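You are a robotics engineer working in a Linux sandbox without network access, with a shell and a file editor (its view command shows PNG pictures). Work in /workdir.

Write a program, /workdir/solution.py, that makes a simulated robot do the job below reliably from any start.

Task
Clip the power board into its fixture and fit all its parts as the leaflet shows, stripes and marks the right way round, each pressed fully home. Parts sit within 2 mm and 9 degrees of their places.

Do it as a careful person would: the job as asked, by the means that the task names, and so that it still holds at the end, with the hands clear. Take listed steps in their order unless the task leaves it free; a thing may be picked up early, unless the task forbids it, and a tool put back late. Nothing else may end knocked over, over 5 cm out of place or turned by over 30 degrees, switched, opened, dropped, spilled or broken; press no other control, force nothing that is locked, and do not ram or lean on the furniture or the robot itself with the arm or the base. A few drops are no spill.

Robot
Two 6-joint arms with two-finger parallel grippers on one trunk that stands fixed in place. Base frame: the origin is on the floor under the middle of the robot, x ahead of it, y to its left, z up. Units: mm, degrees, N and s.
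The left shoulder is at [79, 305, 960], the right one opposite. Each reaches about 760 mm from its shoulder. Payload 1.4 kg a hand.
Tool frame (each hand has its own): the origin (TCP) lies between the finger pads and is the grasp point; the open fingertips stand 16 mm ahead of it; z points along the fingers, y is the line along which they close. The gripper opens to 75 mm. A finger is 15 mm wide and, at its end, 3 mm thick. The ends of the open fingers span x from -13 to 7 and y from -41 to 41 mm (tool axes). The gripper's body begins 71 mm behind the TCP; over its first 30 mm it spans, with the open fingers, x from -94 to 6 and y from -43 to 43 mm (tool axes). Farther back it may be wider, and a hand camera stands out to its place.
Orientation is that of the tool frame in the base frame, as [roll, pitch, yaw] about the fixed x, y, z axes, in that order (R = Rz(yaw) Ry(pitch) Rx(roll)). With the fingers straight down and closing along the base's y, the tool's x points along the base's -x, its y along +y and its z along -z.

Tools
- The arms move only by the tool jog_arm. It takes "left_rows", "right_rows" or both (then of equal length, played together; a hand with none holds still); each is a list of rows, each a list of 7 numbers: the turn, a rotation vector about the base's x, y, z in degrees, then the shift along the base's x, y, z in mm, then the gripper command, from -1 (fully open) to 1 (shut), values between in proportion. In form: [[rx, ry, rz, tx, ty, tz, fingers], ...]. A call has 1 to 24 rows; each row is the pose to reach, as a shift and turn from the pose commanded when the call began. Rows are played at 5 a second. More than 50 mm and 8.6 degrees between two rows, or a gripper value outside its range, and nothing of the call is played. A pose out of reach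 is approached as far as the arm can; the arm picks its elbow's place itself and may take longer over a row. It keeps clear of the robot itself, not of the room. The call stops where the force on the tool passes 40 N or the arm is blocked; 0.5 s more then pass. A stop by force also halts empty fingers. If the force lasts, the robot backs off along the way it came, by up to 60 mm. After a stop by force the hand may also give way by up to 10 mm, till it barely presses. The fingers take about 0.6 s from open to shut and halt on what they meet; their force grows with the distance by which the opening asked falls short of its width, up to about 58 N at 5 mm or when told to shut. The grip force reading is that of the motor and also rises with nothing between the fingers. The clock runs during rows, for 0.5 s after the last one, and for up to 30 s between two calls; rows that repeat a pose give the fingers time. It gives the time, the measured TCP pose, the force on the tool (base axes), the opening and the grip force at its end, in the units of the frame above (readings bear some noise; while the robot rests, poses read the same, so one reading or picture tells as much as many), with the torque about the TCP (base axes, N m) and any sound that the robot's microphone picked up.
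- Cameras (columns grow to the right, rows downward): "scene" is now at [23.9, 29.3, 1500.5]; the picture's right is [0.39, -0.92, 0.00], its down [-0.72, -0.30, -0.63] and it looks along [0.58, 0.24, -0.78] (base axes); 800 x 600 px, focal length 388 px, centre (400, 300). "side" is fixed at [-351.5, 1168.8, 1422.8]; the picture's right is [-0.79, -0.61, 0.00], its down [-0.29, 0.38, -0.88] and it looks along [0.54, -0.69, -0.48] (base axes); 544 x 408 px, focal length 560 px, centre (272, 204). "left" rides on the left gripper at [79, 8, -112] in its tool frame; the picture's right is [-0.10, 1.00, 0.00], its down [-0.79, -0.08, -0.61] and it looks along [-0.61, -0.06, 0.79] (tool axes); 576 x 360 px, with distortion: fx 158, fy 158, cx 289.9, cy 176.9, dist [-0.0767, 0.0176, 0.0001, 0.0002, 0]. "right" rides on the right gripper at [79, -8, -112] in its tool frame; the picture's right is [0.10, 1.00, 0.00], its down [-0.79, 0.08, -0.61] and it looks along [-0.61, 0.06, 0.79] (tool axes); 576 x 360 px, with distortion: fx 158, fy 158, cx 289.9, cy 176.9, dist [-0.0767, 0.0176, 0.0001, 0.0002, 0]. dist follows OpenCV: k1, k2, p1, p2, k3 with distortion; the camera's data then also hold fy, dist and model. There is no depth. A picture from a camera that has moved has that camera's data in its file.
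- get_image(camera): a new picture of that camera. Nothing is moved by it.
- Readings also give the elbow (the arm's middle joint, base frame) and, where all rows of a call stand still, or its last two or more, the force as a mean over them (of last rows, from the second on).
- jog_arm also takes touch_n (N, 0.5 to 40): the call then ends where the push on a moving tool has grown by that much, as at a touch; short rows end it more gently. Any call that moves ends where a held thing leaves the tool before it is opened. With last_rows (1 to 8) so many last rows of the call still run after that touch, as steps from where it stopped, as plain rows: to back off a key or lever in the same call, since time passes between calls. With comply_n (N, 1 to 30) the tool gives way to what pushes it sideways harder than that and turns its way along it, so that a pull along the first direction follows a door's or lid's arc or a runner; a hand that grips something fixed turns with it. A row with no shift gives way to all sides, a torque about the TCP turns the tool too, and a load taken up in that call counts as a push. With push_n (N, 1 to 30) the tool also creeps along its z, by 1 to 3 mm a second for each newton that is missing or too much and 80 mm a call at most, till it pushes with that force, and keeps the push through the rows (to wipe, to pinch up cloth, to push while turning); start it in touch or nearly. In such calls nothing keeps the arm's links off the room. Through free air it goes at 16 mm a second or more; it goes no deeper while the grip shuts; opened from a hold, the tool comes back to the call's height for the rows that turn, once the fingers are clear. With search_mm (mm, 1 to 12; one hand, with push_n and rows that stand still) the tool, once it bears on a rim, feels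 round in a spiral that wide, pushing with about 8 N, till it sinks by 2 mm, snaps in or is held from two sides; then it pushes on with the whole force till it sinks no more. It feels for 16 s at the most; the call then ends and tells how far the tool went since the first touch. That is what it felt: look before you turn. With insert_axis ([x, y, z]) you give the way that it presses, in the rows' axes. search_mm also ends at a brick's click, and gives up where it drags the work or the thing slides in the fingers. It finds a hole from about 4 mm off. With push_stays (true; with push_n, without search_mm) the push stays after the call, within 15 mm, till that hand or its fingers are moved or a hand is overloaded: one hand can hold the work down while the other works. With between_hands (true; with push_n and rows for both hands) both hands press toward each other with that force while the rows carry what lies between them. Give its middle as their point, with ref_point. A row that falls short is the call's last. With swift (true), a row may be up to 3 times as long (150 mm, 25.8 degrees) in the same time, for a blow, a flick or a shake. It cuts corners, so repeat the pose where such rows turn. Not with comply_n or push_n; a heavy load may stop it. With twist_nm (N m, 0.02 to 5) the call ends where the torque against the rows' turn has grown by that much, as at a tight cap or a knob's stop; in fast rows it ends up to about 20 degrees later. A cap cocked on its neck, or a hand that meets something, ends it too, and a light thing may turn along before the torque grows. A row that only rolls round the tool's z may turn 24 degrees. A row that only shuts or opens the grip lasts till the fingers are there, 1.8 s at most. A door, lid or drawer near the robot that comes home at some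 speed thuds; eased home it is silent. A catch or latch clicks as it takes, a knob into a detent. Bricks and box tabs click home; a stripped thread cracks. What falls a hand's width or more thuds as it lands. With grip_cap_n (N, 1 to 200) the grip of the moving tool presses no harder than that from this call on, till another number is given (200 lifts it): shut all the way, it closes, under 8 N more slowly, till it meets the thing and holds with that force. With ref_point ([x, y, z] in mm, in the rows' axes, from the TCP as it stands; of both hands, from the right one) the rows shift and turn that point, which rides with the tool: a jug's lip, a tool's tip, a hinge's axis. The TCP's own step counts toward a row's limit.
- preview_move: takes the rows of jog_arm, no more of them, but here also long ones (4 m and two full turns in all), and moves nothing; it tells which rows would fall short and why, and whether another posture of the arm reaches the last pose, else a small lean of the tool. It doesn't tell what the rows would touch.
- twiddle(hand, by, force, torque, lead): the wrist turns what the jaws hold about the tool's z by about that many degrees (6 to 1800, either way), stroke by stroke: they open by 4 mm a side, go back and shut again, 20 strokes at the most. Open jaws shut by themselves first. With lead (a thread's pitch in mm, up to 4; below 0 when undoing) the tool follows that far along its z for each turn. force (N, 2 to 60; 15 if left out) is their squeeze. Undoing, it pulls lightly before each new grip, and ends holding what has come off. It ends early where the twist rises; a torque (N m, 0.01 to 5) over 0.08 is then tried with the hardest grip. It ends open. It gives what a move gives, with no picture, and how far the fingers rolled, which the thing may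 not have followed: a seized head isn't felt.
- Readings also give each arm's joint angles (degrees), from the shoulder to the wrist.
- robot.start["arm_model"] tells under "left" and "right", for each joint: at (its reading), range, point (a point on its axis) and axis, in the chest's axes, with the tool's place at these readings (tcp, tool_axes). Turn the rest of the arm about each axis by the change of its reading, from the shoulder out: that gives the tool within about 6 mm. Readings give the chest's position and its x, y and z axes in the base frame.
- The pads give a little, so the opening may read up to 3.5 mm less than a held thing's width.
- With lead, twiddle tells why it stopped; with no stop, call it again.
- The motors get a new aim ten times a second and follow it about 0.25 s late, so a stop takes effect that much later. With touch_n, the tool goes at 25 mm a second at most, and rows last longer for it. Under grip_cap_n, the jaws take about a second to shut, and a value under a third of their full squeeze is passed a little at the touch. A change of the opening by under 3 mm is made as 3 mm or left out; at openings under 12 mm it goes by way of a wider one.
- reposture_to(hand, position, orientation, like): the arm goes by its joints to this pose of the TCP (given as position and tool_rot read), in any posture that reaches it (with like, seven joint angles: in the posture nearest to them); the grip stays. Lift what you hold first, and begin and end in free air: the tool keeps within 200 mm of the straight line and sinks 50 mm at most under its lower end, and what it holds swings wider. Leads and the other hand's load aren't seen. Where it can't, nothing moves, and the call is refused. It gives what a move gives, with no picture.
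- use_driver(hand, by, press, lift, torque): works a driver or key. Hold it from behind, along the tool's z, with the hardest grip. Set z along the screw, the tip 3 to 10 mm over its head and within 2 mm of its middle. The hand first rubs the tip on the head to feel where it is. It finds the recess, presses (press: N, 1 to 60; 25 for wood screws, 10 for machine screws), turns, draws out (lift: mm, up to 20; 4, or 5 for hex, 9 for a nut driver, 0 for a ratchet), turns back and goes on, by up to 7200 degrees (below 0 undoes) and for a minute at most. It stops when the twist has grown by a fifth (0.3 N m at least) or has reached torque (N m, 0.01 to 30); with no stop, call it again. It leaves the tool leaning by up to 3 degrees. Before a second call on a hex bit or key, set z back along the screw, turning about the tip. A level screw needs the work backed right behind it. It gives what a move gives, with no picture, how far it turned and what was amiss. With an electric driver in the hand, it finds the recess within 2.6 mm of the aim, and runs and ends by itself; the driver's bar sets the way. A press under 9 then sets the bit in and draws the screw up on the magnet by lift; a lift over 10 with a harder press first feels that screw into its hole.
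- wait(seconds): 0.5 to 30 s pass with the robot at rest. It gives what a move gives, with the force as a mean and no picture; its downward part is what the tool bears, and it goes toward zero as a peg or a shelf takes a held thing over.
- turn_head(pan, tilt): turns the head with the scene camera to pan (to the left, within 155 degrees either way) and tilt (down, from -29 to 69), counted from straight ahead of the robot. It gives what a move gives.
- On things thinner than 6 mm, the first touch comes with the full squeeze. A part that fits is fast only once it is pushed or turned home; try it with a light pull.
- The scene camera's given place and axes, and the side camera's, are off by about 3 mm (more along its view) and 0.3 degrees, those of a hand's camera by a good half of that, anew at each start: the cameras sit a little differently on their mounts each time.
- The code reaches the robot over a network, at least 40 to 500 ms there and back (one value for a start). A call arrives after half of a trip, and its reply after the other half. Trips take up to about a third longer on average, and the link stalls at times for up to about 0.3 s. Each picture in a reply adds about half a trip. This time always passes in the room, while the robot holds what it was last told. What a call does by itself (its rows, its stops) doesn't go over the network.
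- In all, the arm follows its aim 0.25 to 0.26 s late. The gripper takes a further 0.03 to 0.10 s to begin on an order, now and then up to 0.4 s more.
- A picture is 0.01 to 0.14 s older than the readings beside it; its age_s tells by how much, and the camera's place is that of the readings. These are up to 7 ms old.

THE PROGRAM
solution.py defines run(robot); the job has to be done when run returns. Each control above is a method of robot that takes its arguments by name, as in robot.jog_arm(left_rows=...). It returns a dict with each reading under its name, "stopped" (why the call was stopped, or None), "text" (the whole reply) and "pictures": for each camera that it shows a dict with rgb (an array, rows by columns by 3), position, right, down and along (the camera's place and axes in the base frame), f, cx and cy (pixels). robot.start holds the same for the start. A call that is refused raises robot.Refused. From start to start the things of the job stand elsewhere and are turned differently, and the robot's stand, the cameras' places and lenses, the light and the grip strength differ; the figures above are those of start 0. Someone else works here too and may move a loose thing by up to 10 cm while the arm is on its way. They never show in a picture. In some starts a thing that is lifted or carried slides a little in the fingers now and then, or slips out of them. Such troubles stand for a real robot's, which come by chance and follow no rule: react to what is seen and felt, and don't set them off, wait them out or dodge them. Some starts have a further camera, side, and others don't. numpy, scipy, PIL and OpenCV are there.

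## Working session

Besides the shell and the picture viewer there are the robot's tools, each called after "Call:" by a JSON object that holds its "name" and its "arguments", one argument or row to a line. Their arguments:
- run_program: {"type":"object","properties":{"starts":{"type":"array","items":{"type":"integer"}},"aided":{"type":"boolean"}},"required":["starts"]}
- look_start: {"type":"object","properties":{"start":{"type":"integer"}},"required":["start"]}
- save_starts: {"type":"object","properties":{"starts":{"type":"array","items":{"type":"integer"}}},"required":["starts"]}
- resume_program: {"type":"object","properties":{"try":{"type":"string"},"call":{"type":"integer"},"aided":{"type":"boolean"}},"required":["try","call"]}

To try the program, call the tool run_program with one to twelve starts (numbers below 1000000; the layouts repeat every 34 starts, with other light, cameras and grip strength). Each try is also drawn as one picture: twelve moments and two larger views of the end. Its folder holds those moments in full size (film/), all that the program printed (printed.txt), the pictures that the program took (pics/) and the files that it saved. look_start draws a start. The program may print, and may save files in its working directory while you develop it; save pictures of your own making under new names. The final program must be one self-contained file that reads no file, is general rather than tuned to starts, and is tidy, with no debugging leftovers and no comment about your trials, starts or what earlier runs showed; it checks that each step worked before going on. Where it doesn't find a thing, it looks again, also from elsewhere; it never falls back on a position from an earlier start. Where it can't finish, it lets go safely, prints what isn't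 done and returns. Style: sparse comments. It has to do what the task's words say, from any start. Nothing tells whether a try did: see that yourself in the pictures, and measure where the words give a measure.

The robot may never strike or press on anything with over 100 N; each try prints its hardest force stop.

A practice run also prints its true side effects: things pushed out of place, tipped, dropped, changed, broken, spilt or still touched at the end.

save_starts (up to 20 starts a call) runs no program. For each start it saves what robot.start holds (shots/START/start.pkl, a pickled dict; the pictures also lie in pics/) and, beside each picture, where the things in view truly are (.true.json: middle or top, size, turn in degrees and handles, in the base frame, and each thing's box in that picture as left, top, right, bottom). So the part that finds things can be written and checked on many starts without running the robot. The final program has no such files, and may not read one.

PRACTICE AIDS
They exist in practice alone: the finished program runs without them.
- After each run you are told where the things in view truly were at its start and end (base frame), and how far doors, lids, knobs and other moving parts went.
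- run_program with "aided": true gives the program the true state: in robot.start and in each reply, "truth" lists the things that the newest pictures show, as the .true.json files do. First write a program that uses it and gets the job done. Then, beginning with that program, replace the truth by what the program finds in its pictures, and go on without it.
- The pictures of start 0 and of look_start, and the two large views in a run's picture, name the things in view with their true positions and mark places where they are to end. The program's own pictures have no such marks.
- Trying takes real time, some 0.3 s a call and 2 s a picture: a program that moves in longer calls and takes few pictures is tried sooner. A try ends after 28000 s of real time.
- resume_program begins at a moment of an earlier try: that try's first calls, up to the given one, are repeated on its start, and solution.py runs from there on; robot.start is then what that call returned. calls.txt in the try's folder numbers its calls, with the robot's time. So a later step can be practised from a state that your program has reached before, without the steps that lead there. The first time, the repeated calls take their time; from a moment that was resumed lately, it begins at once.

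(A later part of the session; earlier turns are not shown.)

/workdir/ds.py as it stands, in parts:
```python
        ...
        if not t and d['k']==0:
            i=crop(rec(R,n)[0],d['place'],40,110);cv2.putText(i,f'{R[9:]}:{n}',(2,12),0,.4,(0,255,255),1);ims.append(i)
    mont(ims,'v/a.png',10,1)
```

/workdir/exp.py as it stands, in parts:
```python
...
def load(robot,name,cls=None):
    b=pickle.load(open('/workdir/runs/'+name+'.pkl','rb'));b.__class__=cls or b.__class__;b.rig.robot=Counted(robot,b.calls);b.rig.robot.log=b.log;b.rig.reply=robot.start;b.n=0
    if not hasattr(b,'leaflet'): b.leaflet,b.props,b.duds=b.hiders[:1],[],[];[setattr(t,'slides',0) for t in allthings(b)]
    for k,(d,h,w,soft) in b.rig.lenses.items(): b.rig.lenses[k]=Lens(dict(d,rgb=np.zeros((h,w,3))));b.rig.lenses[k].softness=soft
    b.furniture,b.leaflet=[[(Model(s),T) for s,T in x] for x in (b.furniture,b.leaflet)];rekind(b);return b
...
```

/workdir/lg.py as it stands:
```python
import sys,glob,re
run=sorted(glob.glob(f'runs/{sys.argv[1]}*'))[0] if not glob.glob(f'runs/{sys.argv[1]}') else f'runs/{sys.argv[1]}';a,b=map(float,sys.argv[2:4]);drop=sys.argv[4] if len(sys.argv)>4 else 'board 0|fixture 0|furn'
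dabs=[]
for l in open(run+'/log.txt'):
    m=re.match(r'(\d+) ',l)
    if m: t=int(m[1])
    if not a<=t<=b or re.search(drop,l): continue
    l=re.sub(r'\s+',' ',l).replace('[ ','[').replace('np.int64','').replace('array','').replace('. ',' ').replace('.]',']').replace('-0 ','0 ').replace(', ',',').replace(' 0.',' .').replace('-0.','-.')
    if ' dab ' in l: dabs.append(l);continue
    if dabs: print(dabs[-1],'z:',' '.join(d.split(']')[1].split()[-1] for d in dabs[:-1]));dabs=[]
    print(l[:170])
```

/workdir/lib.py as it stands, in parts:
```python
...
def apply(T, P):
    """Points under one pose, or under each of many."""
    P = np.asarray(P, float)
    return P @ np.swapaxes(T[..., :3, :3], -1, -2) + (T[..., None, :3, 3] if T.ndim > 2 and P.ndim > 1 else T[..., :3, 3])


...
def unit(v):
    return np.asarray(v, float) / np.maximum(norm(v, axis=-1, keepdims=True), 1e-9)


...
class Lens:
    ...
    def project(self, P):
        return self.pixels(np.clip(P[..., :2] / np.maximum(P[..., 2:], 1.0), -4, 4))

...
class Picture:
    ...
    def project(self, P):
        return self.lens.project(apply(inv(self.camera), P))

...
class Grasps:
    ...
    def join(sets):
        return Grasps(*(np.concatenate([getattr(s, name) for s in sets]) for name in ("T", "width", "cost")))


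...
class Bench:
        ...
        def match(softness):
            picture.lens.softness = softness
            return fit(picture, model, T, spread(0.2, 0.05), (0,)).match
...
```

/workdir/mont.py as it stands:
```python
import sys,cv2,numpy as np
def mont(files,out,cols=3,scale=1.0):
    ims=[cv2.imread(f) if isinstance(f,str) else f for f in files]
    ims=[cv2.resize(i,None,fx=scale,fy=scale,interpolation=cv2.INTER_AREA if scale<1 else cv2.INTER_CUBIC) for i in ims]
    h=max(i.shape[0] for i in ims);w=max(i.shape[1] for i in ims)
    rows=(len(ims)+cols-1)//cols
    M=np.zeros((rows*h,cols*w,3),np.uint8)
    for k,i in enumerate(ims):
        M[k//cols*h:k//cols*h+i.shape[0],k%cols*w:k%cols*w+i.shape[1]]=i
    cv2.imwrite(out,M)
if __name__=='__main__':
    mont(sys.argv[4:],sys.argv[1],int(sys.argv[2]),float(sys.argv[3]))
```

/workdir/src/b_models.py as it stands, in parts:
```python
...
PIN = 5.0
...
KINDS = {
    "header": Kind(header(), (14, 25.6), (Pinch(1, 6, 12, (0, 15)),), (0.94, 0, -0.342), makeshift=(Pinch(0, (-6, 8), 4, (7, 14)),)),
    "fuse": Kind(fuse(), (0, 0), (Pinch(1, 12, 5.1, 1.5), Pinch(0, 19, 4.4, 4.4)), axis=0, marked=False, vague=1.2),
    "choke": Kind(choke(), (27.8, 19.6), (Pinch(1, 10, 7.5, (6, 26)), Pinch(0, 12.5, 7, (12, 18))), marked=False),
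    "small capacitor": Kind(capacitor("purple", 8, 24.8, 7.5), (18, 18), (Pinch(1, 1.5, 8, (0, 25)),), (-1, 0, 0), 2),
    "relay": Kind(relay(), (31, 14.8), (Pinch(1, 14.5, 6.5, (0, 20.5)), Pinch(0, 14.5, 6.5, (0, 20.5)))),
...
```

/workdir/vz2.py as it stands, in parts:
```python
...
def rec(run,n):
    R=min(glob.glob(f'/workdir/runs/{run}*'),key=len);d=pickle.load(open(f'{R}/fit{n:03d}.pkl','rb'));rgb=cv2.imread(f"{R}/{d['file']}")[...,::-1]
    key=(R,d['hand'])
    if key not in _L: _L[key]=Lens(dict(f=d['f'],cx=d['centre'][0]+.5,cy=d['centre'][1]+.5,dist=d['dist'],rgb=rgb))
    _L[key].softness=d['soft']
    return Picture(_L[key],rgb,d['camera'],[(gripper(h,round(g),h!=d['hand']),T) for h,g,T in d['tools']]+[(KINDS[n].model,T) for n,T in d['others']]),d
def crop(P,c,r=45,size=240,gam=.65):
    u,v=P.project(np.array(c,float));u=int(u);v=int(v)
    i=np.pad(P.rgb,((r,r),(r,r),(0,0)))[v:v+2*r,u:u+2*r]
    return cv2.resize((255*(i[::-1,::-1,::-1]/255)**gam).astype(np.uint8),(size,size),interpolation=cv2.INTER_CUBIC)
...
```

```bash
cd /workdir && awk '$1>=3128 && $1<=3218' runs/040_start22/log.txt | cut -c1-110; cat fits.py cr.py vz2.py | head -70; sed -n '/^def capacitor/,/^def /p' src/b_models.py
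```

```text
3130   see 622 r board 0.63 848 0.8 
3130   see 623 r large cap 0.85 156 0.86 |T 2 -1 -1 y2 t-1
3130   see 624 r large cap 0.89 145 0.86 |T 2 -1 -1 y2 t-1
3130   shift 2.11
3135 TROUBLE the right hand doesn't get to where it should
3137 plan large capacitor 0.14 inf None
3139   see 625 r board 0.65 754 0.8 
3139   see 626 r large cap 0.83 140 0.87 |T 2 -0 -1 y3 t-1
3139   see 627 r large cap 0.87 131 0.88 |T 2 -0 -1 y3 t-1
3139   shift 2.25
3145   see 628 r board 0.62 788 0.79 
3149   dab -1 [3. 0.] [-0.3  1.3  4.4] 0.0
3151   dab 0 [ 2.2 -0.9] [0.3 1.1 3.2] 0.0
3153   dab 1 [ 2.1 -1.3] [1.  1.4 3.3] 0.0
3155   dab 2 [ 1.9 -2.2] [0.6 1.1 3.6] 0.0
3157   dab 3 [ 2.1 -1.5] [0.2 0.8 4.4] -4.0
3160   dab 4 [ 0.9 -2.2] [0.3 1.1 4.4] 0.0
3162   dab 5 [ 2.4 -2.9] [-0.4  0.6  4.1] 4.0
3164   dab 6 [ 1.5 -1.5] [-0.1  0.6  4.2] -8.0
3166   dab 7 [ 1.1 -3.5] [-0.7  0.4  4.5] 0.0
3168   see 629 r board 0.63 1007 0.79 
3171   dab 8 [ 1.7 -2.7] [-0.5  0.8  5.5] 8.0
3174   dab 9 [ 1.8 -2.9] [-0.   0.   5.6] -12.0
3176   dab 10 [ 2.2 -3.8] [-2.7 -2.2  4.5] 0.0
3179   dab 11 [ 2.7 -1.5] [-0.8 -1.4  3.8] 12.0
3182   dab 12 [ 1.5 -2.8] [-1.1 -2.2  4.5] -12.0
3184   dab 13 [ 3.9 -2.2] [-1.2 -1.2  4.3] 0.0
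3187   dab 14 [ 2.3 -0.6] [-0.7 -1.5  4.2] 12.0
3190   dab 15 [ 2.9 -2.7] [-0.7 -2.3  4.4] -12.0
3192   see 630 r board 0.59 605 0.78 
3195   dab 16 [ 3.1 -1.1] [-0.5 -0.6  4.3] 0.0
3198   dab 17 [ 3.2 -1. ] [-0.5 -0.3  4.1] 12.0
3201   dab 18 [ 4.3 -1.8] [-0.6 -1.7  4.1] -12.0
3203   dab 19 [3.5 0.6] [-0.3 -0.9  4.1] 0.0
3206   dab 20 [ 2.7 -1.5] [-0.3 -1.1  4.3] 12.0
3209   dab 21 [ 5.1 -0.1] [-1.8 -2.3  4.8] -12.0
3212   dab 22 [2.8 1. ] [ 0.2 -0.7  3.8] 0.0
3214   dab 23 [ 4.2 -1.3] [ 0.4 -1.3  3.5] 12.0
3217 TROUBLE the large capacitor doesn't go in
import sys,cv2,glob,numpy as np
from mont import mont
run=glob.glob(f'runs/{sys.argv[1]}*')[0];ns=[]
for a in sys.argv[3:]:
    p=list(map(int,a.split(':')));ns+=list(range(*p)) if len(p)>1 else p
ims=[]
for n in ns:
    i=cv2.imread(f'{run}/fit{n:03d}.jpg')
    if i is not None: cv2.putText(i,str(n),(2,14),0,.5,(0,255,255),1);ims.append(i)
mont(ims,'v/a.png',int(sys.argv[2]),.8)
from vz2 import *
def best(run,name,count=8,size=250,cols=4,ns=None):
    R=glob.glob(f'runs/{run}*')[0];out=[];seen=set()
    for f in sorted(glob.glob(R+'/fit*.pkl')):
        d=pickle.load(open(f,'rb'));n=int(f.split('fit')[-1][:-4])
        if (n in ns if ns else d['name'] and name in d['name']) and d['file'] not in seen:
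            seen.add(d['file']);m=kindof(d['name']).model if d['name'] else LUMP.model;c=apply(d['T'],m.box.centre) if d['name'] else d['place'];out.append((apply(inv(d['camera']),c)[2],n,c,norm(m.box.half)))
    ims=[]
    for far,n,c,r in (out if ns else sorted(out,key=lambda o:o[0])[:count]):
        i=crop(rec(run,n)[0],c,int(158*r*1.1/far),size,.75);cv2.putText(i,f'{n}',(2,12),0,.45,(0,255,255),1);ims.append(i)
    return ims
if __name__=='__main__':
    a=sys.argv[2:]
    if a[0].isdigit(): mont(best(sys.argv[1],'',ns=list(map(int,a))),'v/a.png',4,1)
    else: mont([i for n in a[:-1] for i in best(sys.argv[1],n,int(a[-1]),200)],'v/a.png',5,1)
from exp import *
from mont import mont
import glob
_L={}
def rec(run,n):
    R=min(glob.glob(f'/workdir/runs/{run}*'),key=len);d=pickle.load(open(f'{R}/fit{n:03d}.pkl','rb'));rgb=cv2.imread(f"{R}/{d['file']}")[...,::-1]
    key=(R,d['hand'])
    if key not in _L: _L[key]=Lens(dict(f=d['f'],cx=d['centre'][0]+.5,cy=d['centre'][1]+.5,dist=d['dist'],rgb=rgb))
    _L[key].softness=d['soft']
    return Picture(_L[key],rgb,d['camera'],[(gripper(h,round(g),h!=d['hand']),T) for h,g,T in d['tools']]+[(KINDS[n].model,T) for n,T in d['others']]),d
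def crop(P,c,r=45,size=240,gam=.65):
    u,v=P.project(np.array(c,float));u=int(u);v=int(v)
    i=np.pad(P.rgb,((r,r),(r,r),(0,0)))[v:v+2*r,u:u+2*r]
    return cv2.resize((255*(i[::-1,::-1,::-1]/255)**gam).astype(np.uint8),(size,size),interpolation=cv2.INTER_CUBIC)
class Dummy:
    start={'t':0};Refused=Exception
def offline(name,cls=None):
    b=load(Dummy(),name,cls);b.log=print;return b
def multi(model,T,Ps,cov=None,n=3):
    for it in range(n):
        c=spread(4,8,pose(None,model.middle)) if cov is None or it else cov
        for P in Ps:
            e=fit(P,model,T,c+spread(.5,.3),(1.5,.8,0,0) if not it else (.7,0,0))
            if e.match>.3: T,c=e.T,e.cov
    return T
def shows(model,T,Ps,size=200,cov=None):
    es=[fit(P,model,T,cov if cov is not None else spread(1,1),(0,0)) for P in Ps];print([round(float(e.match),2) for e in es])
    return [show(e.last,size) for e in es if e.last]
def capacitor(paint, r, height, pitch):
    def marks(P, N, paints):
        lid = (N[:, 2] > 0.9) & (np.hypot(P[:, 0], P[:, 1]) < r - 1.2)
        mark(paints, lid, "lid")
        mark(paints, lid & (P[:, 0] < -0.45 * r), "white")
        mark(paints, (P[:, 0] < -0.87 * r) & (np.abs(N[:, 2]) < 0.5) & (P[:, 2] < height - 0.6), "white")
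    return Model([post(paint, 0, 0, r, (0.4, height))] + pins([(-pitch / 2, 0), (pitch / 2, 0)]), marks)


def terminal(paint, ways):
```

```bash
cd /workdir && cat > dabs.py <<'E'
import sys,glob,re
for run in sorted(glob.glob(f'runs/{sys.argv[1]}*')):
    step=None;cur=[]
    def flush():
        global cur
        if cur and re.search(sys.argv[2],step): print(run[5:],step[:22],t0,' '.join(cur[:int(sys.argv[3]) if len(sys.argv)>3 else 99]))
        cur=[]
    for l in open(run+'/log.txt'):
        if m:=re.match(r'(\d+) == (.*) call',l): flush() if step else 0;step=m[2]
        elif m:=re.match(r'(\d+) +dab (-?\d+) \[.*?\] \[(.*?)\] (\S+)',l):
            if m[2]=='-1': flush()
            if not cur: t0=m[1]
            x,y,z=map(float,m[3].split());cur.append(f'{z:.1f}' if len(sys.argv)<5 else f'({x:.1f},{y:.1f}){z:.1f}')
        elif 'heard' in l and cur: cur.append('SNAP' if 'snap' in l else 'snd')
        elif ' press ' in l and cur and 'press 0' not in l: cur.append('P')
    flush()
E
python dabs.py 040 large
```

```text
040_start0 19 fit the large capac 2426 7.3 7.5 7.6 6.7 7.1 6.8 6.4 6.9 6.8 7.3 7.5 7.6 7.5 7.5 7.7 7.5 7.2 6.1 5.4 6.6 7.4 7.2 8.1 6.9 7.4 7.5
040_start0 19 fit the large capac 2522 4.1 4.2 4.2 3.9 4.3 4.6 4.6 4.8 4.8 4.7 4.8 4.8 4.8 4.9 4.6 4.7 5.2 4.5 5.7 4.8 5.0 5.3 5.0 5.5 5.4
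040_start0 19 fit the large capac 2737 3.3 2.9 2.8 2.6 4.2 3.3 3.3 4.2 3.9 4.1 4.4 4.5 3.9 3.4 3.5 3.5 3.3 3.3 3.6 3.6 3.7 3.1 3.5 3.8 3.7
040_start0 19 fit the large capac 2846 3.2 4.2 4.2 4.2 4.0 3.4 2.9 2.0 3.1 3.6 4.1 3.8 3.5 4.6 3.2 3.3 3.5 4.0 4.2 3.7 4.3 3.0 3.6 3.7 3.9 4.3
040_start0 19 fit the large capac 3047 1.4 1.0 0.8 0.8 0.8 0.8 1.1 1.4 1.5 2.2 1.7 1.0 2.3 1.6 1.7 2.6 2.9 1.7 1.6 0.5 1.2 1.6 2.7 3.2 1.7 2.6 1.9 1.7
040_start0 20 fit the large capac 3160 1.4 0.5 0.9 1.0 1.0 1.5 1.9 1.8 1.6 2.2 1.5 2.3 1.9 2.4 2.0 1.9 2.0 2.1 1.9 1.7 1.8 2.2 1.8 1.5 2.0 2.5
040_start0 20 fit the large capac 3334 6.9 6.5 6.1 6.0 6.7 6.8 6.9 6.4 6.7 6.7 6.3 6.7 6.6 6.3 6.9 6.6 6.4 6.7 6.7 6.5 7.6 6.8 6.6 7.0 6.6
040_start0 20 fit the large capac 3526 2.2 1.7 1.6 1.0 1.9 0.6 0.3 1.8 1.8 2.4 2.2 3.0 2.9 0.8 0.5 3.1 2.2 1.8 2.8 2.0 2.3 3.5 3.3 2.0 3.2 3.0 2.0
040_start0 20 fit the large capac 3618 2.3 3.4 3.2 2.7 3.4 2.7 3.0 2.2 2.5 1.1 1.2 2.9 2.9 2.7 1.7 1.5 1.8 1.8 0.9 3.7 3.1 1.7 0.8 3.2 0.7 1.3 2.2 3.2 3.2 2.1
040_start0 20 fit the large capac 3725 2.4 1.1 0.8 1.8 1.8 2.0 1.4 1.2 2.6 2.9 0.7 0.8 1.4 2.0 1.5 1.3 1.8 2.3 3.0 -0.1 0.2 2.2 2.5 2.2 2.0 2.2 2.6 1.5
040_start0 20 fit the large capac 3949 4.8 4.2 4.9 3.0 2.5 2.9 2.4 2.6 3.1 3.6 2.9 3.2 3.2 5.1 5.0 4.5 4.3 4.1 4.2 3.9 4.0 3.7 3.8 3.6 3.6 3.5 4.0 4.9 3.5
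040_start0 20 fit the large capac 4049 4.7 3.5 3.4 2.7 2.9 2.5 2.7 3.7 4.0 3.3 3.0 2.5 2.2 3.5 3.4 3.3 4.2 3.7 3.1 3.4 3.7 3.3 3.5 3.6 3.2 3.5 3.3 3.3
040_start17 19 fit the large capac 2597 4.2 3.3 3.1 3.1 3.0 4.0 5.0 4.1 4.4 4.7 4.4 4.7 5.3 5.2 6.2 4.7 4.6 4.2 4.0 5.3 4.5 5.2 5.1 4.4 4.4
040_start17 19 fit the large capac 2695 5.4 5.4 5.6 5.4 4.3 4.5 4.1 4.0 4.0 3.5 5.5 5.0 4.2 4.0 4.3 5.1 3.5 3.3 3.9 3.4 5.0 3.2 3.2 2.9 3.0 4.1 3.6 2.5 2.8 2.9 4.1 2.7 2.4 3.8 3.8 3.4 3.1
040_start17 19 fit the large capac 3019 3.7 3.8 3.1 2.7 2.2 2.7 3.1 3.5 4.0 2.9 1.7 0.4 P P
040_start17 19 fit the large capac 3259 3.3 3.2 3.3 3.7 4.0 3.6 3.9 5.3 4.6 4.5 4.3 4.3 4.7 4.6 4.1 3.1 2.8 4.2 4.2 4.3 4.1 3.3 3.9 4.0 4.3 4.0
040_start17 19 fit the large capac 3454 5.8 4.7 4.3 4.8 5.1 4.8 4.8 4.9 4.2 4.8 6.3 4.7 5.0 4.9 4.8 4.6 4.7 4.2 4.0 4.6 4.5 4.0 4.7 3.9 4.4 4.3
040_start17 19 fit the large capac 3554 6.1 5.5 5.4 5.4 6.2 6.2 6.3 5.8 5.7 6.7 5.8 5.9 5.5 5.3 5.8 5.3 5.2 6.3 5.7 5.5 5.8 5.5 5.5 5.4 5.5
040_start17 20 fit the large capac 3656 5.5 5.3 4.6 5.1 5.4 6.2 6.0 5.8 6.1 5.7 5.9 5.7 6.4 4.8 5.9 6.1 5.9 5.1 5.4 5.7 5.3 5.7 5.1 3.1 5.3 5.0 5.4
040_start17 20 fit the large capac 3792 6.5 5.9 5.4 6.5 6.8 6.7 6.7 6.7 7.3 6.6 7.4 6.8 6.6 6.5 7.1 6.9 7.0 6.8 6.7 6.7 6.5 6.3 6.7 6.3 6.4
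040_start17 20 fit the large capac 4057 4.5 3.9 4.0 2.7 3.9 4.4 5.6 5.6 4.5 6.4 4.3 3.1 4.9 5.3 5.1 5.2 6.4 5.1 5.0 4.9 5.2 5.0 6.2 5.0 4.9 6.3 5.9
040_start17 20 fit the large capac 4219 4.2 3.9 4.0 3.7 3.0 3.6 3.6 3.7 4.1 5.3 4.3 4.0 3.8 3.9 4.4 3.4 3.9 5.1 4.1 3.7 3.9 4.2 4.2 4.9 3.3
040_start17 20 fit the large capac 4305 3.7 4.2 3.1 4.1 3.2 4.3 4.7 3.9 4.4 4.1 5.0 4.8 3.9 4.1 4.1 3.9 3.8 5.5 3.9 4.2 4.0 4.1 4.2 3.9 3.6
040_start22 19 fit the large capac 3149 4.4 3.2 3.3 3.6 4.4 4.4 4.1 4.2 4.5 5.5 5.6 4.5 3.8 4.5 4.3 4.2 4.4 4.3 4.1 4.1 4.1 4.3 4.8 3.8 3.5
040_start22 19 fit the large capac 3382 2.1 1.1 1.2 1.2 2.0 1.9 2.3 2.5 2.2 0.6 -0.3 1.8 1.9 2.3 2.2 2.4 2.5 2.5 2.3 2.3 2.4 2.0 2.2 1.9 2.0 2.0
040_start22 19 fit the large capac 3510 2.7 1.9 1.3 0.9 1.3 1.9 2.2 2.5 2.4 2.1 2.0 1.1 0.7 1.9 1.3 1.7 2.0 1.8 1.1 1.2 1.6 1.8 1.6 1.8 1.5 0.8 1.0 1.0
040_start22 19 fit the large capac 3719 2.1 1.7 1.3 1.2 1.0 1.0 1.0 1.9 1.8 1.5 2.0 2.0 2.1 1.7 1.7 1.7 1.7 2.0 2.1 1.9 1.9 1.8 1.6 2.0 1.8
040_start22 19 fit the large capac 3804 2.1 1.0 1.0 1.5 1.8 1.0 1.3 1.7 1.8 1.3 1.9 1.9 1.7 1.4 1.8 0.5 0.4 1.3 1.5 1.8 1.4 1.1 1.4 1.2 1.5 1.4
040_start22 20 fit the large capac 3908 2.2 1.6 1.7 1.7 1.8 0.9 1.1 1.6 1.5 1.4 2.0 1.9 1.1 1.6 1.5 0.9 1.4 2.0 1.1 1.5 1.8 1.4 1.2 1.4 1.2
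040_start22 20 fit the large capac 4114 3.1 3.2 2.4 2.5 2.0 3.9 3.6 4.0 4.6 3.3 3.4 3.4 3.3 3.7 3.6 3.2 3.6 2.5 3.9 4.1 2.9 3.7 4.4 4.3 4.6
040_start22 20 fit the large capac 4242 3.2 3.0 2.6 2.9 1.5 2.1 4.3 2.7 2.8 4.3 2.7 3.0 3.6 3.8 4.1 4.0 3.4 3.2 3.3 3.1 3.2 2.5 2.7 2.7 2.2 2.3 2.4
040_start22 20 fit the large capac 4467 3.8 3.2 3.3 3.3 3.8 3.8 5.6 4.9 3.8 4.5 3.7 5.0 5.1 3.6 3.3 3.8 4.5 3.7 3.9 3.5 3.3 4.4 4.5 3.1 3.2 4.7 5.0
040_start25 19 fit the large capac 2368 4.1 4.5 4.5 3.8 4.9 5.4 5.5 5.1 5.3 4.8 4.5 5.9 6.3 4.5 5.3 4.9 5.2 5.3 5.0 4.8 5.0 4.7 4.8 5.9 6.1
040_start3 19 fit the large capac 2456 4.1 4.3 4.4 4.5 4.7 4.7 4.5 4.1 4.2 4.0 4.4 4.7 4.6 4.8 5.4 4.8 5.4 5.3 5.4 3.9 4.3 3.8 3.9 4.0 4.3
040_start3 19 fit the large capac 2680 4.7 4.8 4.8 4.3 4.6 4.8 4.6 5.8 4.7 4.1 5.9 6.0 4.4 5.9 4.5 4.4 4.5 4.7 4.0 4.5 4.3 4.1 5.7 5.5 4.2
040_start3 19 fit the large capac 2767 4.1 4.3 4.2 3.9 5.1 4.2 3.8 4.4 4.6 4.1 4.1 4.2 4.0 5.2 5.3 4.0 5.4 2.7 3.2 3.8 3.3 3.8 3.8 3.6 5.1 3.7 3.4
040_start3 19 fit the large capac 2959 4.7 4.2 4.6 4.6 4.4 4.2 3.3 3.0 4.3 4.3 3.1 3.0 4.2 4.4 4.5 4.2 4.3 4.2 5.2 5.3 4.4 5.7 5.1 3.8 4.2 4.3 2.8 2.8
040_start3 19 fit the large capac 3067 4.7 4.7 4.2 4.7 4.5 4.5 4.5 4.3 4.2 4.1 4.2 3.9 3.7 4.0 4.1 3.9 4.8 3.6 4.0 4.1 3.9 4.0 4.0 3.9 3.9
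040_start3 20 fit the large capac 3155 3.7 4.2 4.0 2.6 2.6 3.9 3.0 3.6 4.8 5.3 4.0 3.8 4.7 3.4 4.1 4.7 4.1 4.3 3.0 3.8 4.3 4.0 4.0 4.5 4.5 4.8 4.5
040_start3 20 fit the large capac 3256 4.9 4.5 3.1 3.1 3.1 3.0 4.3 3.2 3.2 3.0 2.7 5.0 5.1 3.4 3.5 4.8 4.0 2.9 2.9 5.8 5.2 4.3 4.7 4.9 3.6 3.3 4.4 4.4 4.3 5.4 4.3 4.2
040_start3 20 fit the large capac 3400 3.7 4.0 3.5 3.3 3.1 2.3 3.2 3.8 3.8 3.7 3.2 3.3 3.5 3.2 3.2 3.5 2.1 3.0 3.3 3.6 3.3 3.5 3.2 3.4 3.3 2.8 3.3
040_start3 20 fit the large capac 3499 4.3 4.1 4.2 4.4 4.8 4.3 3.7 3.6 3.9 3.7 4.7 5.0 4.7 5.4 5.3 4.8 4.0 4.2 4.8 4.1 4.3 5.0 3.9 4.1 4.4
```

```bash
cd /workdir && rm -f v/*; python cr.py 040_start22 628 629 630 619 620 614 604 636
```

```text
(no output)
```

View /workdir/v/a.png

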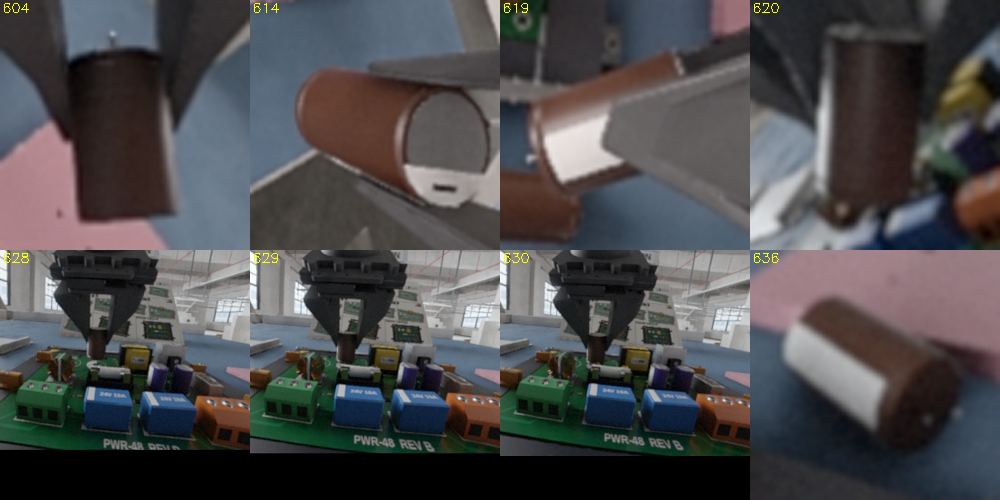

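```bash
cd /workdir && rm -f v/*; cat > t61.py <<'E'
from vz2 import *
out=[]
for R in sorted(glob.glob('runs/040_*')):
    seen=set()
    for f in sorted(glob.glob(R+'/fit*.pkl')):
        d=pickle.load(open(f,'rb'));n=int(f.split('fit')[-1][:-4])
        if d['name']==sys.argv[1] and d.get('match',0)>.75 and d['file'] not in seen:
            seen.add(d['file']);e=apply(inv(d['T']),d['camera'][:3,3])
            if float(sys.argv[2])<unit(e)[2]<float(sys.argv[3]): out.append((apply(inv(d['camera']),d['T'][:3,3])[2],R[5:],n,d['T']))
ims=[]
for far,R,n,T in sorted(out,key=lambda o:o[0])[:12]:
    P=rec(R,n)[0];r=int(158*20/far);i=crop(P,T[:3,3],r,250,.55)
    c=P.project(T[:3,3]).astype(int)
    for s in KINDS[sys.argv[1]].model.solids:
        if s.centre[2]<-1:
            uv=P.project(apply(T,(*s.centre[:2],-PIN)));p=(125-(uv-c+.5)*125/r).astype(int);cv2.circle(i,tuple(map(int,p)),7,(0,255,0),1)
    cv2.putText(i,f'{R[9:]}:{n}',(2,12),0,.45,(0,255,255),1);ims.append(i)
mont(ims,'v/a.png',4,1)
E
python t61.py "large capacitor" -1 -0.1; grep -n "^PIN\|^def pins" -A3 src/b_models.py
```

```text
101:PIN = 5.0
102-
103-
104:def pins(places):
105-    return [post("metal", x, y, 0.55, (-PIN + 0.3, 0)) for x, y in places]
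106-
107-
```

View /workdir/v/a.png

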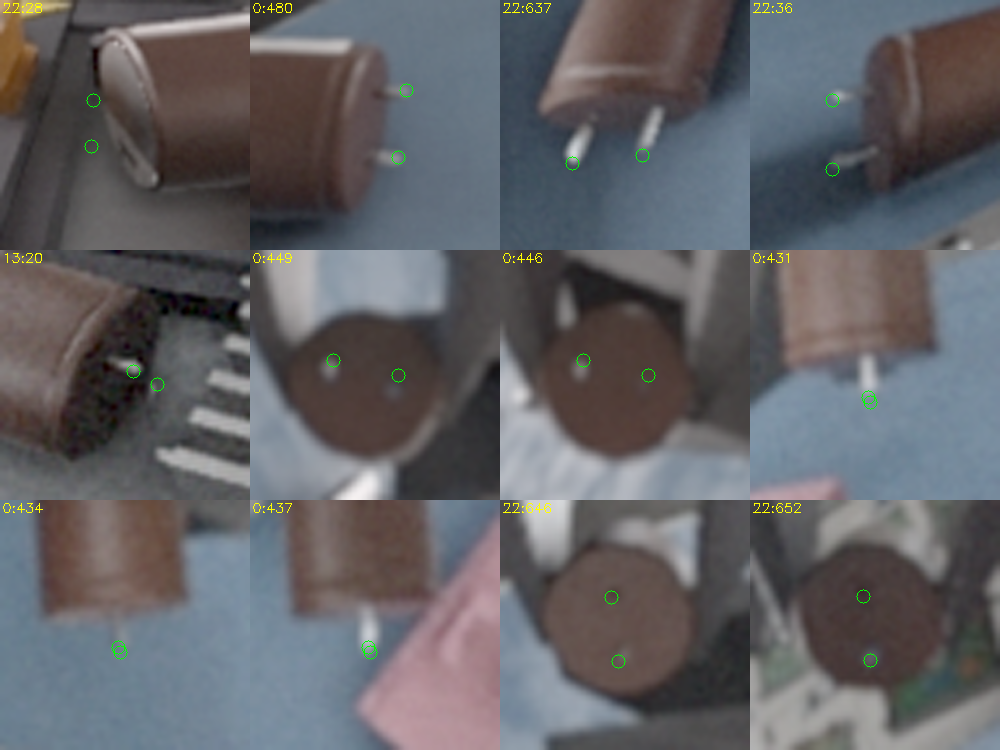

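```bash
cd /workdir && python dabs.py 040 'regul|terminal|way|transf' 30 | sed 's/040_start//; s/ fit the//'
```

```text
0 15 four-way te 1721 6.5 6.3 5.9 6.0 3.8 2.5 SNAP P
0 16 three-way t 1850 6.3 5.7 3.5 2.2 SNAP P
0 17 transformer 1994 4.4 4.3 4.1 4.3 -0.6 -1.6 P P
0 18 regulator 2198 4.5 3.8 4.0 3.9 0.4 -0.0 SNAP P
17 15 four-way te 2070 6.3 5.2 5.2 5.0 5.6 5.5 2.8 0.9 SNAP P
17 16 three-way t 2204 5.3 5.0 3.1 1.1 SNAP P
17 17 transformer 2274 -0.2 -0.2 -0.9 -0.2 -0.6 -0.2 -1.4 P P
17 18 regulator 2411 5.3 4.0 4.4 5.0 5.2 5.3 4.7 1.4 1.1 SNAP P
22 15 four-way te 1903 5.1 4.4 4.4 3.5 1.0 SNAP P
22 16 three-way t 2064 5.5 4.2 1.9 SNAP P
22 17 transformer 2154 5.5 5.0 4.7 4.9 4.9 4.8 4.9 0.8 0.0 P P
22 18 regulator 2545 -1.5 -1.8 -1.3 P P
22 18 regulator 2628 0.5 -1.8 -2.6 P P
22 18 regulator 2813 3.9 2.3 2.6 2.7 2.5 2.9 2.6 1.7 2.6 2.0 2.0 2.7 1.7 1.6 2.6 1.5 1.7 3.0 2.3 0.8 1.1 2.1 1.9 2.1 2.3 1.6 1.4
22 18 regulator 2983 2.9 -0.1 -1.2 SNAP P
25 15 four-way te 1954 5.3 0.3 0.0 SNAP P
25 16 three-way t 2065 4.1 4.8 0.9 0.8 SNAP P
25 17 transformer 2134 5.7 4.7 5.1 2.9 0.1 P P
25 18 regulator 2284 4.0 4.3 3.1 3.2 0.9 0.2 SNAP P
3 15 four-way te 1782 4.8 4.7 3.4 0.2 SNAP P
3 16 three-way t 1896 4.6 5.4 5.5 5.5 4.8 5.5 3.2 1.2 SNAP P
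3 18 regulator 2303 4.4 2.6 0.4 SNAP P
```

```bash
cd /workdir && python dabs.py 040 'header|choke|small|relay' 30 | sed 's/040_start//; s/ fit the//'
```

```text
0 8 header 706 5.3 5.1 1.7 -0.2 P
0 10 choke 872 5.3 5.0 4.6 4.7 4.7 4.7 5.2 4.9 4.8 5.5 1.2 0.1 P
0 11 small capac 1000 5.2 4.3 4.5 4.6 5.3 5.4 2.6 -0.3 P
0 11 small capac 1036 3.9 3.0 2.7 2.9 3.7 -0.6 -1.4 P
0 12 small capac 1236 3.7 2.2 2.0 2.0 2.0 1.9 -2.3 -3.4 P
0 12 small capac 1260 0.8 -3.2 -4.5 P
0 13 relay 1377 5.4 4.8 4.9 5.0 5.0 4.8 5.3 4.8 4.7 5.5 4.7 5.6 5.4 4.6 5.2 5.3 4.8 5.3 5.2 4.2 5.1 5.0 5.2 5.2 5.3
0 13 relay 1490 5.5 3.2 0.0 P
0 13 relay 1514 5.7 3.8 0.5 P
0 14 relay 1592 5.3 2.6 -0.2 P
0 14 relay 1616 5.2 3.0 -0.0 P
17 8 header 506 4.9 4.6 3.8 3.2 3.2 4.6 0.4 -1.5 P
17 8 header 750 6.0 6.0 4.7 4.8 4.8 5.3 6.0 5.7 1.5 0.4 P
17 10 choke 992 5.0 5.2 3.4 -0.1 P
17 11 small capac 1227 5.3 2.4 0.8 P P
17 12 small capac 1377 6.0 6.2 6.4 4.3 4.5 1.5 4.1 2.5 3.7 3.6 3.2 0.4 3.4 -0.1 3.6 2.7 2.1 P
17 12 small capac 1432 -2.9 -3.5 -7.3 P
17 12 small capac 1607 2.0 1.8 1.3 0.6 0.1 1.4 0.3 1.2 0.6 0.4 3.6 1.0 1.2 4.1 0.8 -0.8 1.0 3.8 1.0 0.5 0.4 4.4 0.2 -0.8 1.4 3.6 0.7 -1.2 P P
17 13 relay 1754 3.7 3.2 3.4 3.4 -1.4 -2.8 P P
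17 14 relay 1910 5.3 4.6 2.7 0.0 P
17 14 relay 1936 1.0 -0.3 -0.4 -1.4 -1.4 P
22 8 header 753 4.6 4.1 4.1 3.9 4.8 4.0 4.1 0.2 -0.6 P
22 8 header 841 5.3 4.4 4.4 4.5 1.6 -0.1 P
22 10 choke 1028 5.7 5.3 5.2 5.2 5.0 1.0 0.2 P
22 11 small capac 1197 5.0 4.8 4.3 4.2 4.9 5.1 5.5 4.9 4.9 5.4 4.9 5.0 4.8 4.6 4.6 4.7 4.3 4.6 4.9 4.3 4.6 4.5 4.6 4.6 4.6
22 11 small capac 1379 4.7 0.7 -0.4 P P
22 12 small capac 1507 5.4 5.4 3.6 -0.2 P
22 12 small capac 1534 1.3 0.8 0.7 0.5 1.1 1.2 1.0 1.0 0.7 0.1 -0.6 -4.3 P
22 13 relay 1665 4.8 3.7 1.4 -0.4 P P
22 14 relay 1752 4.9 4.7 4.6 4.7 4.5 3.5 -0.4 P P
24 8 header 614 9.4 8.4 8.2 8.1 8.8 9.0 9.6 9.2 9.2 9.4 8.7 9.0 9.5 8.6 9.3 10.3 8.7 8.8 9.7 8.4 9.3 9.8 8.8 9.2 9.7
24 8 header 726 9.2 9.0 10.2 9.3 9.6 10.3 8.8 9.8 10.1 9.5 9.7 10.2 10.9 9.3 10.0 10.9 9.4 10.2 10.8 9.3 10.4 10.7 9.9 10.5 10.6
24 8 header 853 8.2 8.2 8.0 8.0 8.1 8.7 9.4 9.1 8.9 9.8 8.7 9.2 10.1 8.6 9.2 10.1 8.7 8.2 9.4 8.4 9.2 9.5 8.9 9.1 9.9
24 8 header 945 8.9 7.8 7.5 7.7 7.5 8.8 8.9 8.4 8.9 9.3 8.4 8.5 9.8 8.4 8.8 9.5 8.1 8.6 9.5 8.3 8.9 9.0 8.1 9.2 9.5
24 8 header 1127 7.5 7.7 7.7 6.5 7.0 8.0 7.6 3.3 2.0 P
24 10 choke 6870 14.7 14.0 14.3 14.4 15.3 14.3 14.2 15.5 15.2 15.2 15.5 15.2 15.2 15.7 15.3 15.0 15.5 14.2 15.5 15.8 14.7 15.2 15.6 14.2 15.3
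24 10 choke 6965 15.0 14.1 14.2 14.3 14.6 9.6 9.4 10.7 10.6 10.5 10.5 10.4 10.2 10.3 9.2 10.3 10.5 10.3 10.1 10.6 9.1 10.3 10.6 9.3 10.6
24 10 choke 7078 10.8 10.2 10.1 9.9 10.7 9.8 10.1 11.0 10.9 10.0 11.3 11.0 10.5 11.2 9.8 10.7 11.2 10.1 9.6 11.2 10.9 10.8 11.4 10.9 11.0
24 10 choke 7224 7.9 7.7 7.4 7.4 8.2 7.6 7.5 8.6 8.7 8.6 8.3 8.6 7.6 9.0 7.4 8.4 8.7 7.5 8.4 8.3 8.6 8.6 8.5 8.4 8.5
24 11 small capac 7473 7.2 7.3 7.4 7.0 6.4 7.3 7.4 7.3 7.1 7.0 7.3 7.2 6.9 7.2 7.2 7.0 7.0 7.8 6.9 6.5 7.0 6.9 6.9 6.6 7.3
24 11 small capac 7591 6.9 6.0 1.5 2.4 P
24 11 small capac 7621 4.6 3.7 0.5 -0.5 P
24 12 small capac 7860 6.2 6.5 5.8 5.6 6.0 5.2 2.8 1.1 P P
24 13 relay 8134 10.0 9.7 9.8 9.7 10.8 11.3 10.5 11.5 9.8 10.7 11.4 11.4 10.0 11.9 10.5 10.5 11.6 11.2 11.4 11.7 10.6 12.3 11.9 11.9 12.9
25 8 header 943 5.2 4.2 4.1 4.2 4.8 3.8 2.8 -0.3 P
25 10 choke 1227 5.5 2.2 -0.2 P
25 11 small capac 1379 5.4 4.0 4.7 2.3 -0.1 P
25 11 small capac 1405 3.1 2.0 2.7 2.0 2.5 3.0 3.2 2.8 1.8 -2.6 P
25 12 small capac 1525 5.1 3.5 -0.5 P P
25 13 relay 1678 2.1 0.1 0.1 -0.6 -0.3 -0.3 -0.8 -0.5 -0.4 -0.0 0.2 -0.2 -0.3 0.6 -0.0 -0.4 0.1 1.0 0.5 0.2 0.1 0.1 3.7 0.5 0.2 0.5 0.0 1.2 0.6 0.4
25 13 relay 1753 3.9 0.5 -0.4 P
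25 14 relay 1819 5.3 4.9 4.9 4.8 2.4 -1.1 P
25 14 relay 1848 5.4 5.3 5.6 2.9 -0.0 P
3 8 header 565 6.2 5.9 6.2 4.1 1.6 P
3 8 header 685 4.5 4.4 4.5 2.0 -0.9 P
3 10 choke 1091 5.3 4.4 4.3 4.3 4.2 4.2 5.1 5.0 4.3 4.9 2.5 -1.5 P
3 11 small capac 1233 5.7 5.5 5.8 5.3 5.4 4.9 4.8 5.7 5.8 4.6 5.4 5.6 5.4 5.3 5.2 5.4 5.4 5.0 5.2 5.3 4.9 5.2 5.0 4.8 5.3
3 11 small capac 1327 4.9 4.9 3.6 -0.3 P P
3 12 small capac 1466 5.0 3.9 4.6 3.9 4.6 2.3 -0.6 P P
3 13 relay 1571 4.3 3.6 3.4 3.4 -0.4 -1.5 P P
3 14 relay 1662 4.4 3.6 1.9 -1.7 P P
```

```bash
cd /workdir && python lg.py 040_start7 0 9999 'fixture 0|furn|ident|weigh' | cut -c1-130 | head -40; echo; python lg.py 040_start10 0 9999 'fixture 0|furn|ident|weigh' | cut -c1-130 | tail -32 | head -24; grep -c "get to where" runs/040*/log.txt; grep -n "^FRICTION\|^BACKLASH\|^GIVE\|^STIFF\|^def sag" -A1 src/a_geometry.py
```

```text
0 == 0 find the things call 0 cpu 0 MB 131 
75 == 1 empty the fixture call 37 cpu 18 MB 201 
83 see 17 r relay .78 395 .86 [-1 0 1 0 -2 -1] |T 3 -1 -1 y1 t2 
91 see 18 r relay .91 243 .82 [0 -2 0 0 0 0] |T 2 0 -1 y1 t2 
93 see 19 r relay .89 194 .82 [0 0 0 0 0 0] |T 2 0 -1 y1 t2 
98 seize right True 12.0 13 [0 .2 0 .2 0 .1] 
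100 see 20 r relay .88 57 .95 [0 0 1 0 -3 0] |T 1 0 -1 y0 t1 
110 see 21 r relay .79 128 .73 [-2 2 0 1 1 -1] |T -3 1 -1 y-1 t1 
123 see 22 l relay .85 471 .82 [0 1 0 -1 1 2] |T -1 1 -1 y1 t2 
163 == 2 lay the board in call 70 cpu 46 MB 201 
170 see 29 l board .85 5260 .87 
170 plan board .85 left ((44),([-16 ,-11.4,15.9,-115 ,115 ,22.8])) 
174 see 30 l board .85 4884 .88 
175 see 31 l board .84 4681 .87 
182 seize left True 45.0 44 [-1 0 0 0 .2 .1] 
183 see 32 l board .83 4730 .86 
191 see 34 l board .84 4398 .87 
196 TROUBLE the left hand doesn't get to where it should 
198 see 35 l board .84 4609 .87 
200 see 37 l board .84 4314 .86 
205 TROUBLE the left hand doesn't get to where it should 
217 see 38 l board .81 4440 .8 
228 see 39 r board .87 1912 .89 
231 see 40 r board .86 3283 .9 
231 plan board .52 left ((16),([-27.5,-7 ,12.2,0 ,142.7,0 ])) 
242 see 41 l board .83 3613 .88 
244 see 42 l board .78 2699 .85 
249 TROUBLE the left hand doesn't get to where it should 
262 see 43 r board .87 4973 .89 
262 plan board .52 left ((16),([-27.5,-7 ,12.2,0 ,142.7,0 ])) 
274 see 44 l board .83 3955 .87 
276 see 45 l board .82 3105 .86 
280 TROUBLE the left hand doesn't get to where it should 
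294 see 46 r board .87 5156 .89 
294 plan board .52 left ((16),([-27.5,-7 ,12.2,0 ,142.7,0 ])) 
306 see 47 l board .83 3924 .87 
307 see 48 l board .82 3125 .85 
312 TROUBLE the left hand doesn't get to where it should 
325 see 49 r board .86 4757 .9 
325 plan board .52 left ((16),([-27.5,-7 ,12.2,0 ,142.7,0 ])) 

197 seize left True 14.4 16 [0.1 .1 0 0 0 0 ] 
198 see 31 l small cap .62 40 .72 [-2 1 1 4 3 1] |T -1 0 -1 y4 t5 
209 see 32 l small cap .85 115 .82 [-1 1 -1 5 4 5] |T -1 1 0 y4 t6 
214 see 33 l small cap .74 186 .61 [0 -1 0 -4 1 5] |T 0 1 0 y5 t4 
246 == 2 lay the board in call 114 cpu 64 MB 204 
253 see 40 l board .85 4728 .86 
253 plan board .93 left ((44),([-16 ,-13.2,14.4,-101.3,101.3,41.2])) 
258 see 41 l board .84 3680 .79 
260 see 42 l board .71 1568 .63 
265 seize left True 45.2 44 [1.1 0 0 0 0 -.1] 
267 see 43 l board .61 583 .49 
275 TROUBLE the left hand doesn't get to where it should 
277 see 44 l board .73 1230 .54 
284 TROUBLE the left hand doesn't get to where it should 
294 TROUBLE the left hand doesn't get to where it should 
296 see 45 l board .76 1231 .64 
305 TROUBLE the left hand doesn't get to where it should 
306 see 46 l board .73 1301 .54 
314 TROUBLE the left hand doesn't get to where it should 
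324 see 47 l board .82 3703 .86 
329 see 48 l board .87 2600 .85 
333 see 49 l board .84 3288 .89 
333 plan board .56 right ((16),([-15.1,-7 ,12.2,168.9,0 ,-62.2])) 
341 see 50 r board .8 5240 .75 
runs/040_start0/log.txt:4
runs/040_start10/log.txt:9
runs/040_start13/log.txt:0
runs/040_start17/log.txt:5
runs/040_start22/log.txt:9
runs/040_start24/log.txt:17
runs/040_start25/log.txt:5
runs/040_start3/log.txt:11
runs/040_start7/log.txt:8
runs/040_start9/log.txt:0
118:GIVE = rad([0, 0.06, 0.03, 0.4, 0.3, 0.3])
119:BACKLASH = rad([0.19, 0.06, 0.02, 0.02, 0.05, 0.07])
120:FRICTION = rad([0.24, 0.84, 0.33, 0.25, 0.33, 0.3])
121:STIFFNESS = np.array([80.0, 80, 80, 10, 10, 10])
122-
--
182:def sag(hand, q):
183-    """How far the arm's weight bends each joint beyond its reading."""
```

```bash
cd /workdir && sed -n '/^# -.*arm/,$p' src/a_geometry.py
```

```text
# ---------------------------------------------------------------- arm

LIMITS = rad([[-148, 173], [-88, 118], [28, 175], [-88, 88], [-88, 88], [-118, 118]])
UPPER, FORE, BEND = 264.0, math.hypot(245, 60), math.atan2(60, 245)
FLANGE = np.array([44, 0, 166.3])
LINK_MASSES = 1.2, 1.0, 0.45, 0.4, 0.6
LINK_CENTRES = (0, 0, 132), (-50, 0, 120), (0, 0, 55), (0, 0, 35), (-40, 0, -85)
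GIVE = rad([0, 0.06, 0.03, 0.4, 0.3, 0.3])
BACKLASH = rad([0.19, 0.06, 0.02, 0.02, 0.05, 0.07])
FRICTION = rad([0.24, 0.84, 0.33, 0.25, 0.33, 0.3])
STIFFNESS = np.array([80.0, 80, 80, 10, 10, 10])


def links(hand, q):
    """Frames at the shoulder, the elbow, the wrist's two joints and the TCP."""
    s, q = SIDE[hand], np.moveaxis(q, -1, 0)
    R = rz(-s * q[0])
    shoulder = pose(R @ ry(q[1]), [60, s * 300, 960] + R @ [20, 0, 0])
    elbow = shoulder @ pose(ry(q[2]), [0, 0, UPPER])
    wrist = elbow @ pose(ry(q[3]), [-60, 0, 245])
    swivel = wrist @ pose(rx(-s * q[4]), [0, 0, 74])
    R = rz(-s * q[5])
    return shoulder, elbow, wrist, swivel, swivel @ pose(R, R @ FLANGE)


def forward(hand, q):
    return links(hand, q)[-1]


def inverse(hand, T):
    """Joint angles for tool poses; out of reach, the elbow comes out beyond its limit."""
    s, R = SIDE[hand], T[..., :3, :3]
    x, y, z = np.moveaxis(T[..., :3, 3] - R @ FLANGE - (60, s * 300, 960), -1, 0)
    turn = np.arctan2(y, x)
    M = rz(-turn) @ R
    pitch = np.arctan2(M[..., 0, 2], M[..., 2, 2]) % (2 * math.pi)
    r, z = np.hypot(x, y) - 20 - 74 * np.sin(pitch), z - 74 * np.cos(pitch)
    c = np.clip((r * r + z * z - UPPER ** 2 - FORE ** 2) / (2 * UPPER * FORE), -1, 1)
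    bend = np.arccos(c)
    lift = np.arctan2(r, z) - np.arctan2(FORE * np.sin(bend), UPPER + FORE * c)
    return np.stack([-s * turn, lift, bend + BEND, pitch - lift - bend - BEND,
                     s * np.arcsin(np.clip(M[..., 1, 2], -1, 1)), -s * np.arctan2(M[..., 1, 0], M[..., 1, 1])], -1)


def berth(hand, q):
    """Room between a hand and the space round the trunk that the robot keeps it out of."""
    balls = np.array([(x, y, -78, 35) for x in (-81, -6) for y in (-30, 30)] + [(-44, 0, -150, 36), (40, 0, -122, 30), (88, 0, -124, 22)])
    beyond = np.abs(apply(forward(hand, q), balls[:, :3]) - (0, 0, 842)) - (166, 445, 38)
    return (norm(np.maximum(beyond, 0), axis=-1) - balls[:, 3]).min(-1)


def slack(hand, q):
    """Degrees, roughly, to the nearest joint limit or the trunk."""
    return np.minimum(deg(np.minimum(q - LIMITS[:, 0], LIMITS[:, 1] - q).min(-1)), berth(hand, q) / 2 + 2)


def limbs(hand, q):
    """Middles of balls, about 50 mm in radius, that fill an arm from its upper half on; the last two are the hand."""
    frames = links(hand, q)
    spots = ([(0, 0, 110), (0, 0, 190)], [(0, 0, 0), (-55, 0, 60), (-60, 0, 120), (-60, 0, 180)], [(0, 0, 0)], [(0, 0, 0)],
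             [(-44, 0, -90), (0, 0, -10)])
    return np.concatenate([apply(T, P) for T, P in zip(frames, spots)], -2)


def axes(hand, frames):
    """Direction of each joint's axis, and a point on it."""
    s, (shoulder, elbow, wrist, swivel, tool) = SIDE[hand], frames
    ways = [(0, 0, -s), shoulder[:3, 1], elbow[:3, 1], wrist[:3, 1], -s * swivel[:3, 0], -s * tool[:3, 2]]
    return np.array(ways), np.array([(60, s * 300, 960)] + [T[:3, 3] for T in (shoulder, elbow, wrist, swivel, swivel)])


def sag(hand, q):
    """How far the arm's weight bends each joint beyond its reading."""
    frames = links(hand, q)
    ways, points = axes(hand, frames)
    centres = np.array([apply(T, c) for T, c in zip(frames, LINK_CENTRES)])
    moments = np.cross(centres - points[:, None], -9.81e-3 * UP) * (np.arange(1, 6) >= np.arange(6)[:, None])[..., None]
    return GIVE * np.einsum("jk,jlk,l->j", ways, moments, LINK_MASSES)


def mount(hand):
    """The hand camera in the tool frame."""
    s = SIDE[hand]
    along, right = unit([-0.6088, -0.0598 * s, 0.791]), unit([-0.0598 * s, 0.6088, 0])
    return pose(np.stack([right, np.cross(along, right), along], 1), [78.6, 7.4 * s, -112])
```

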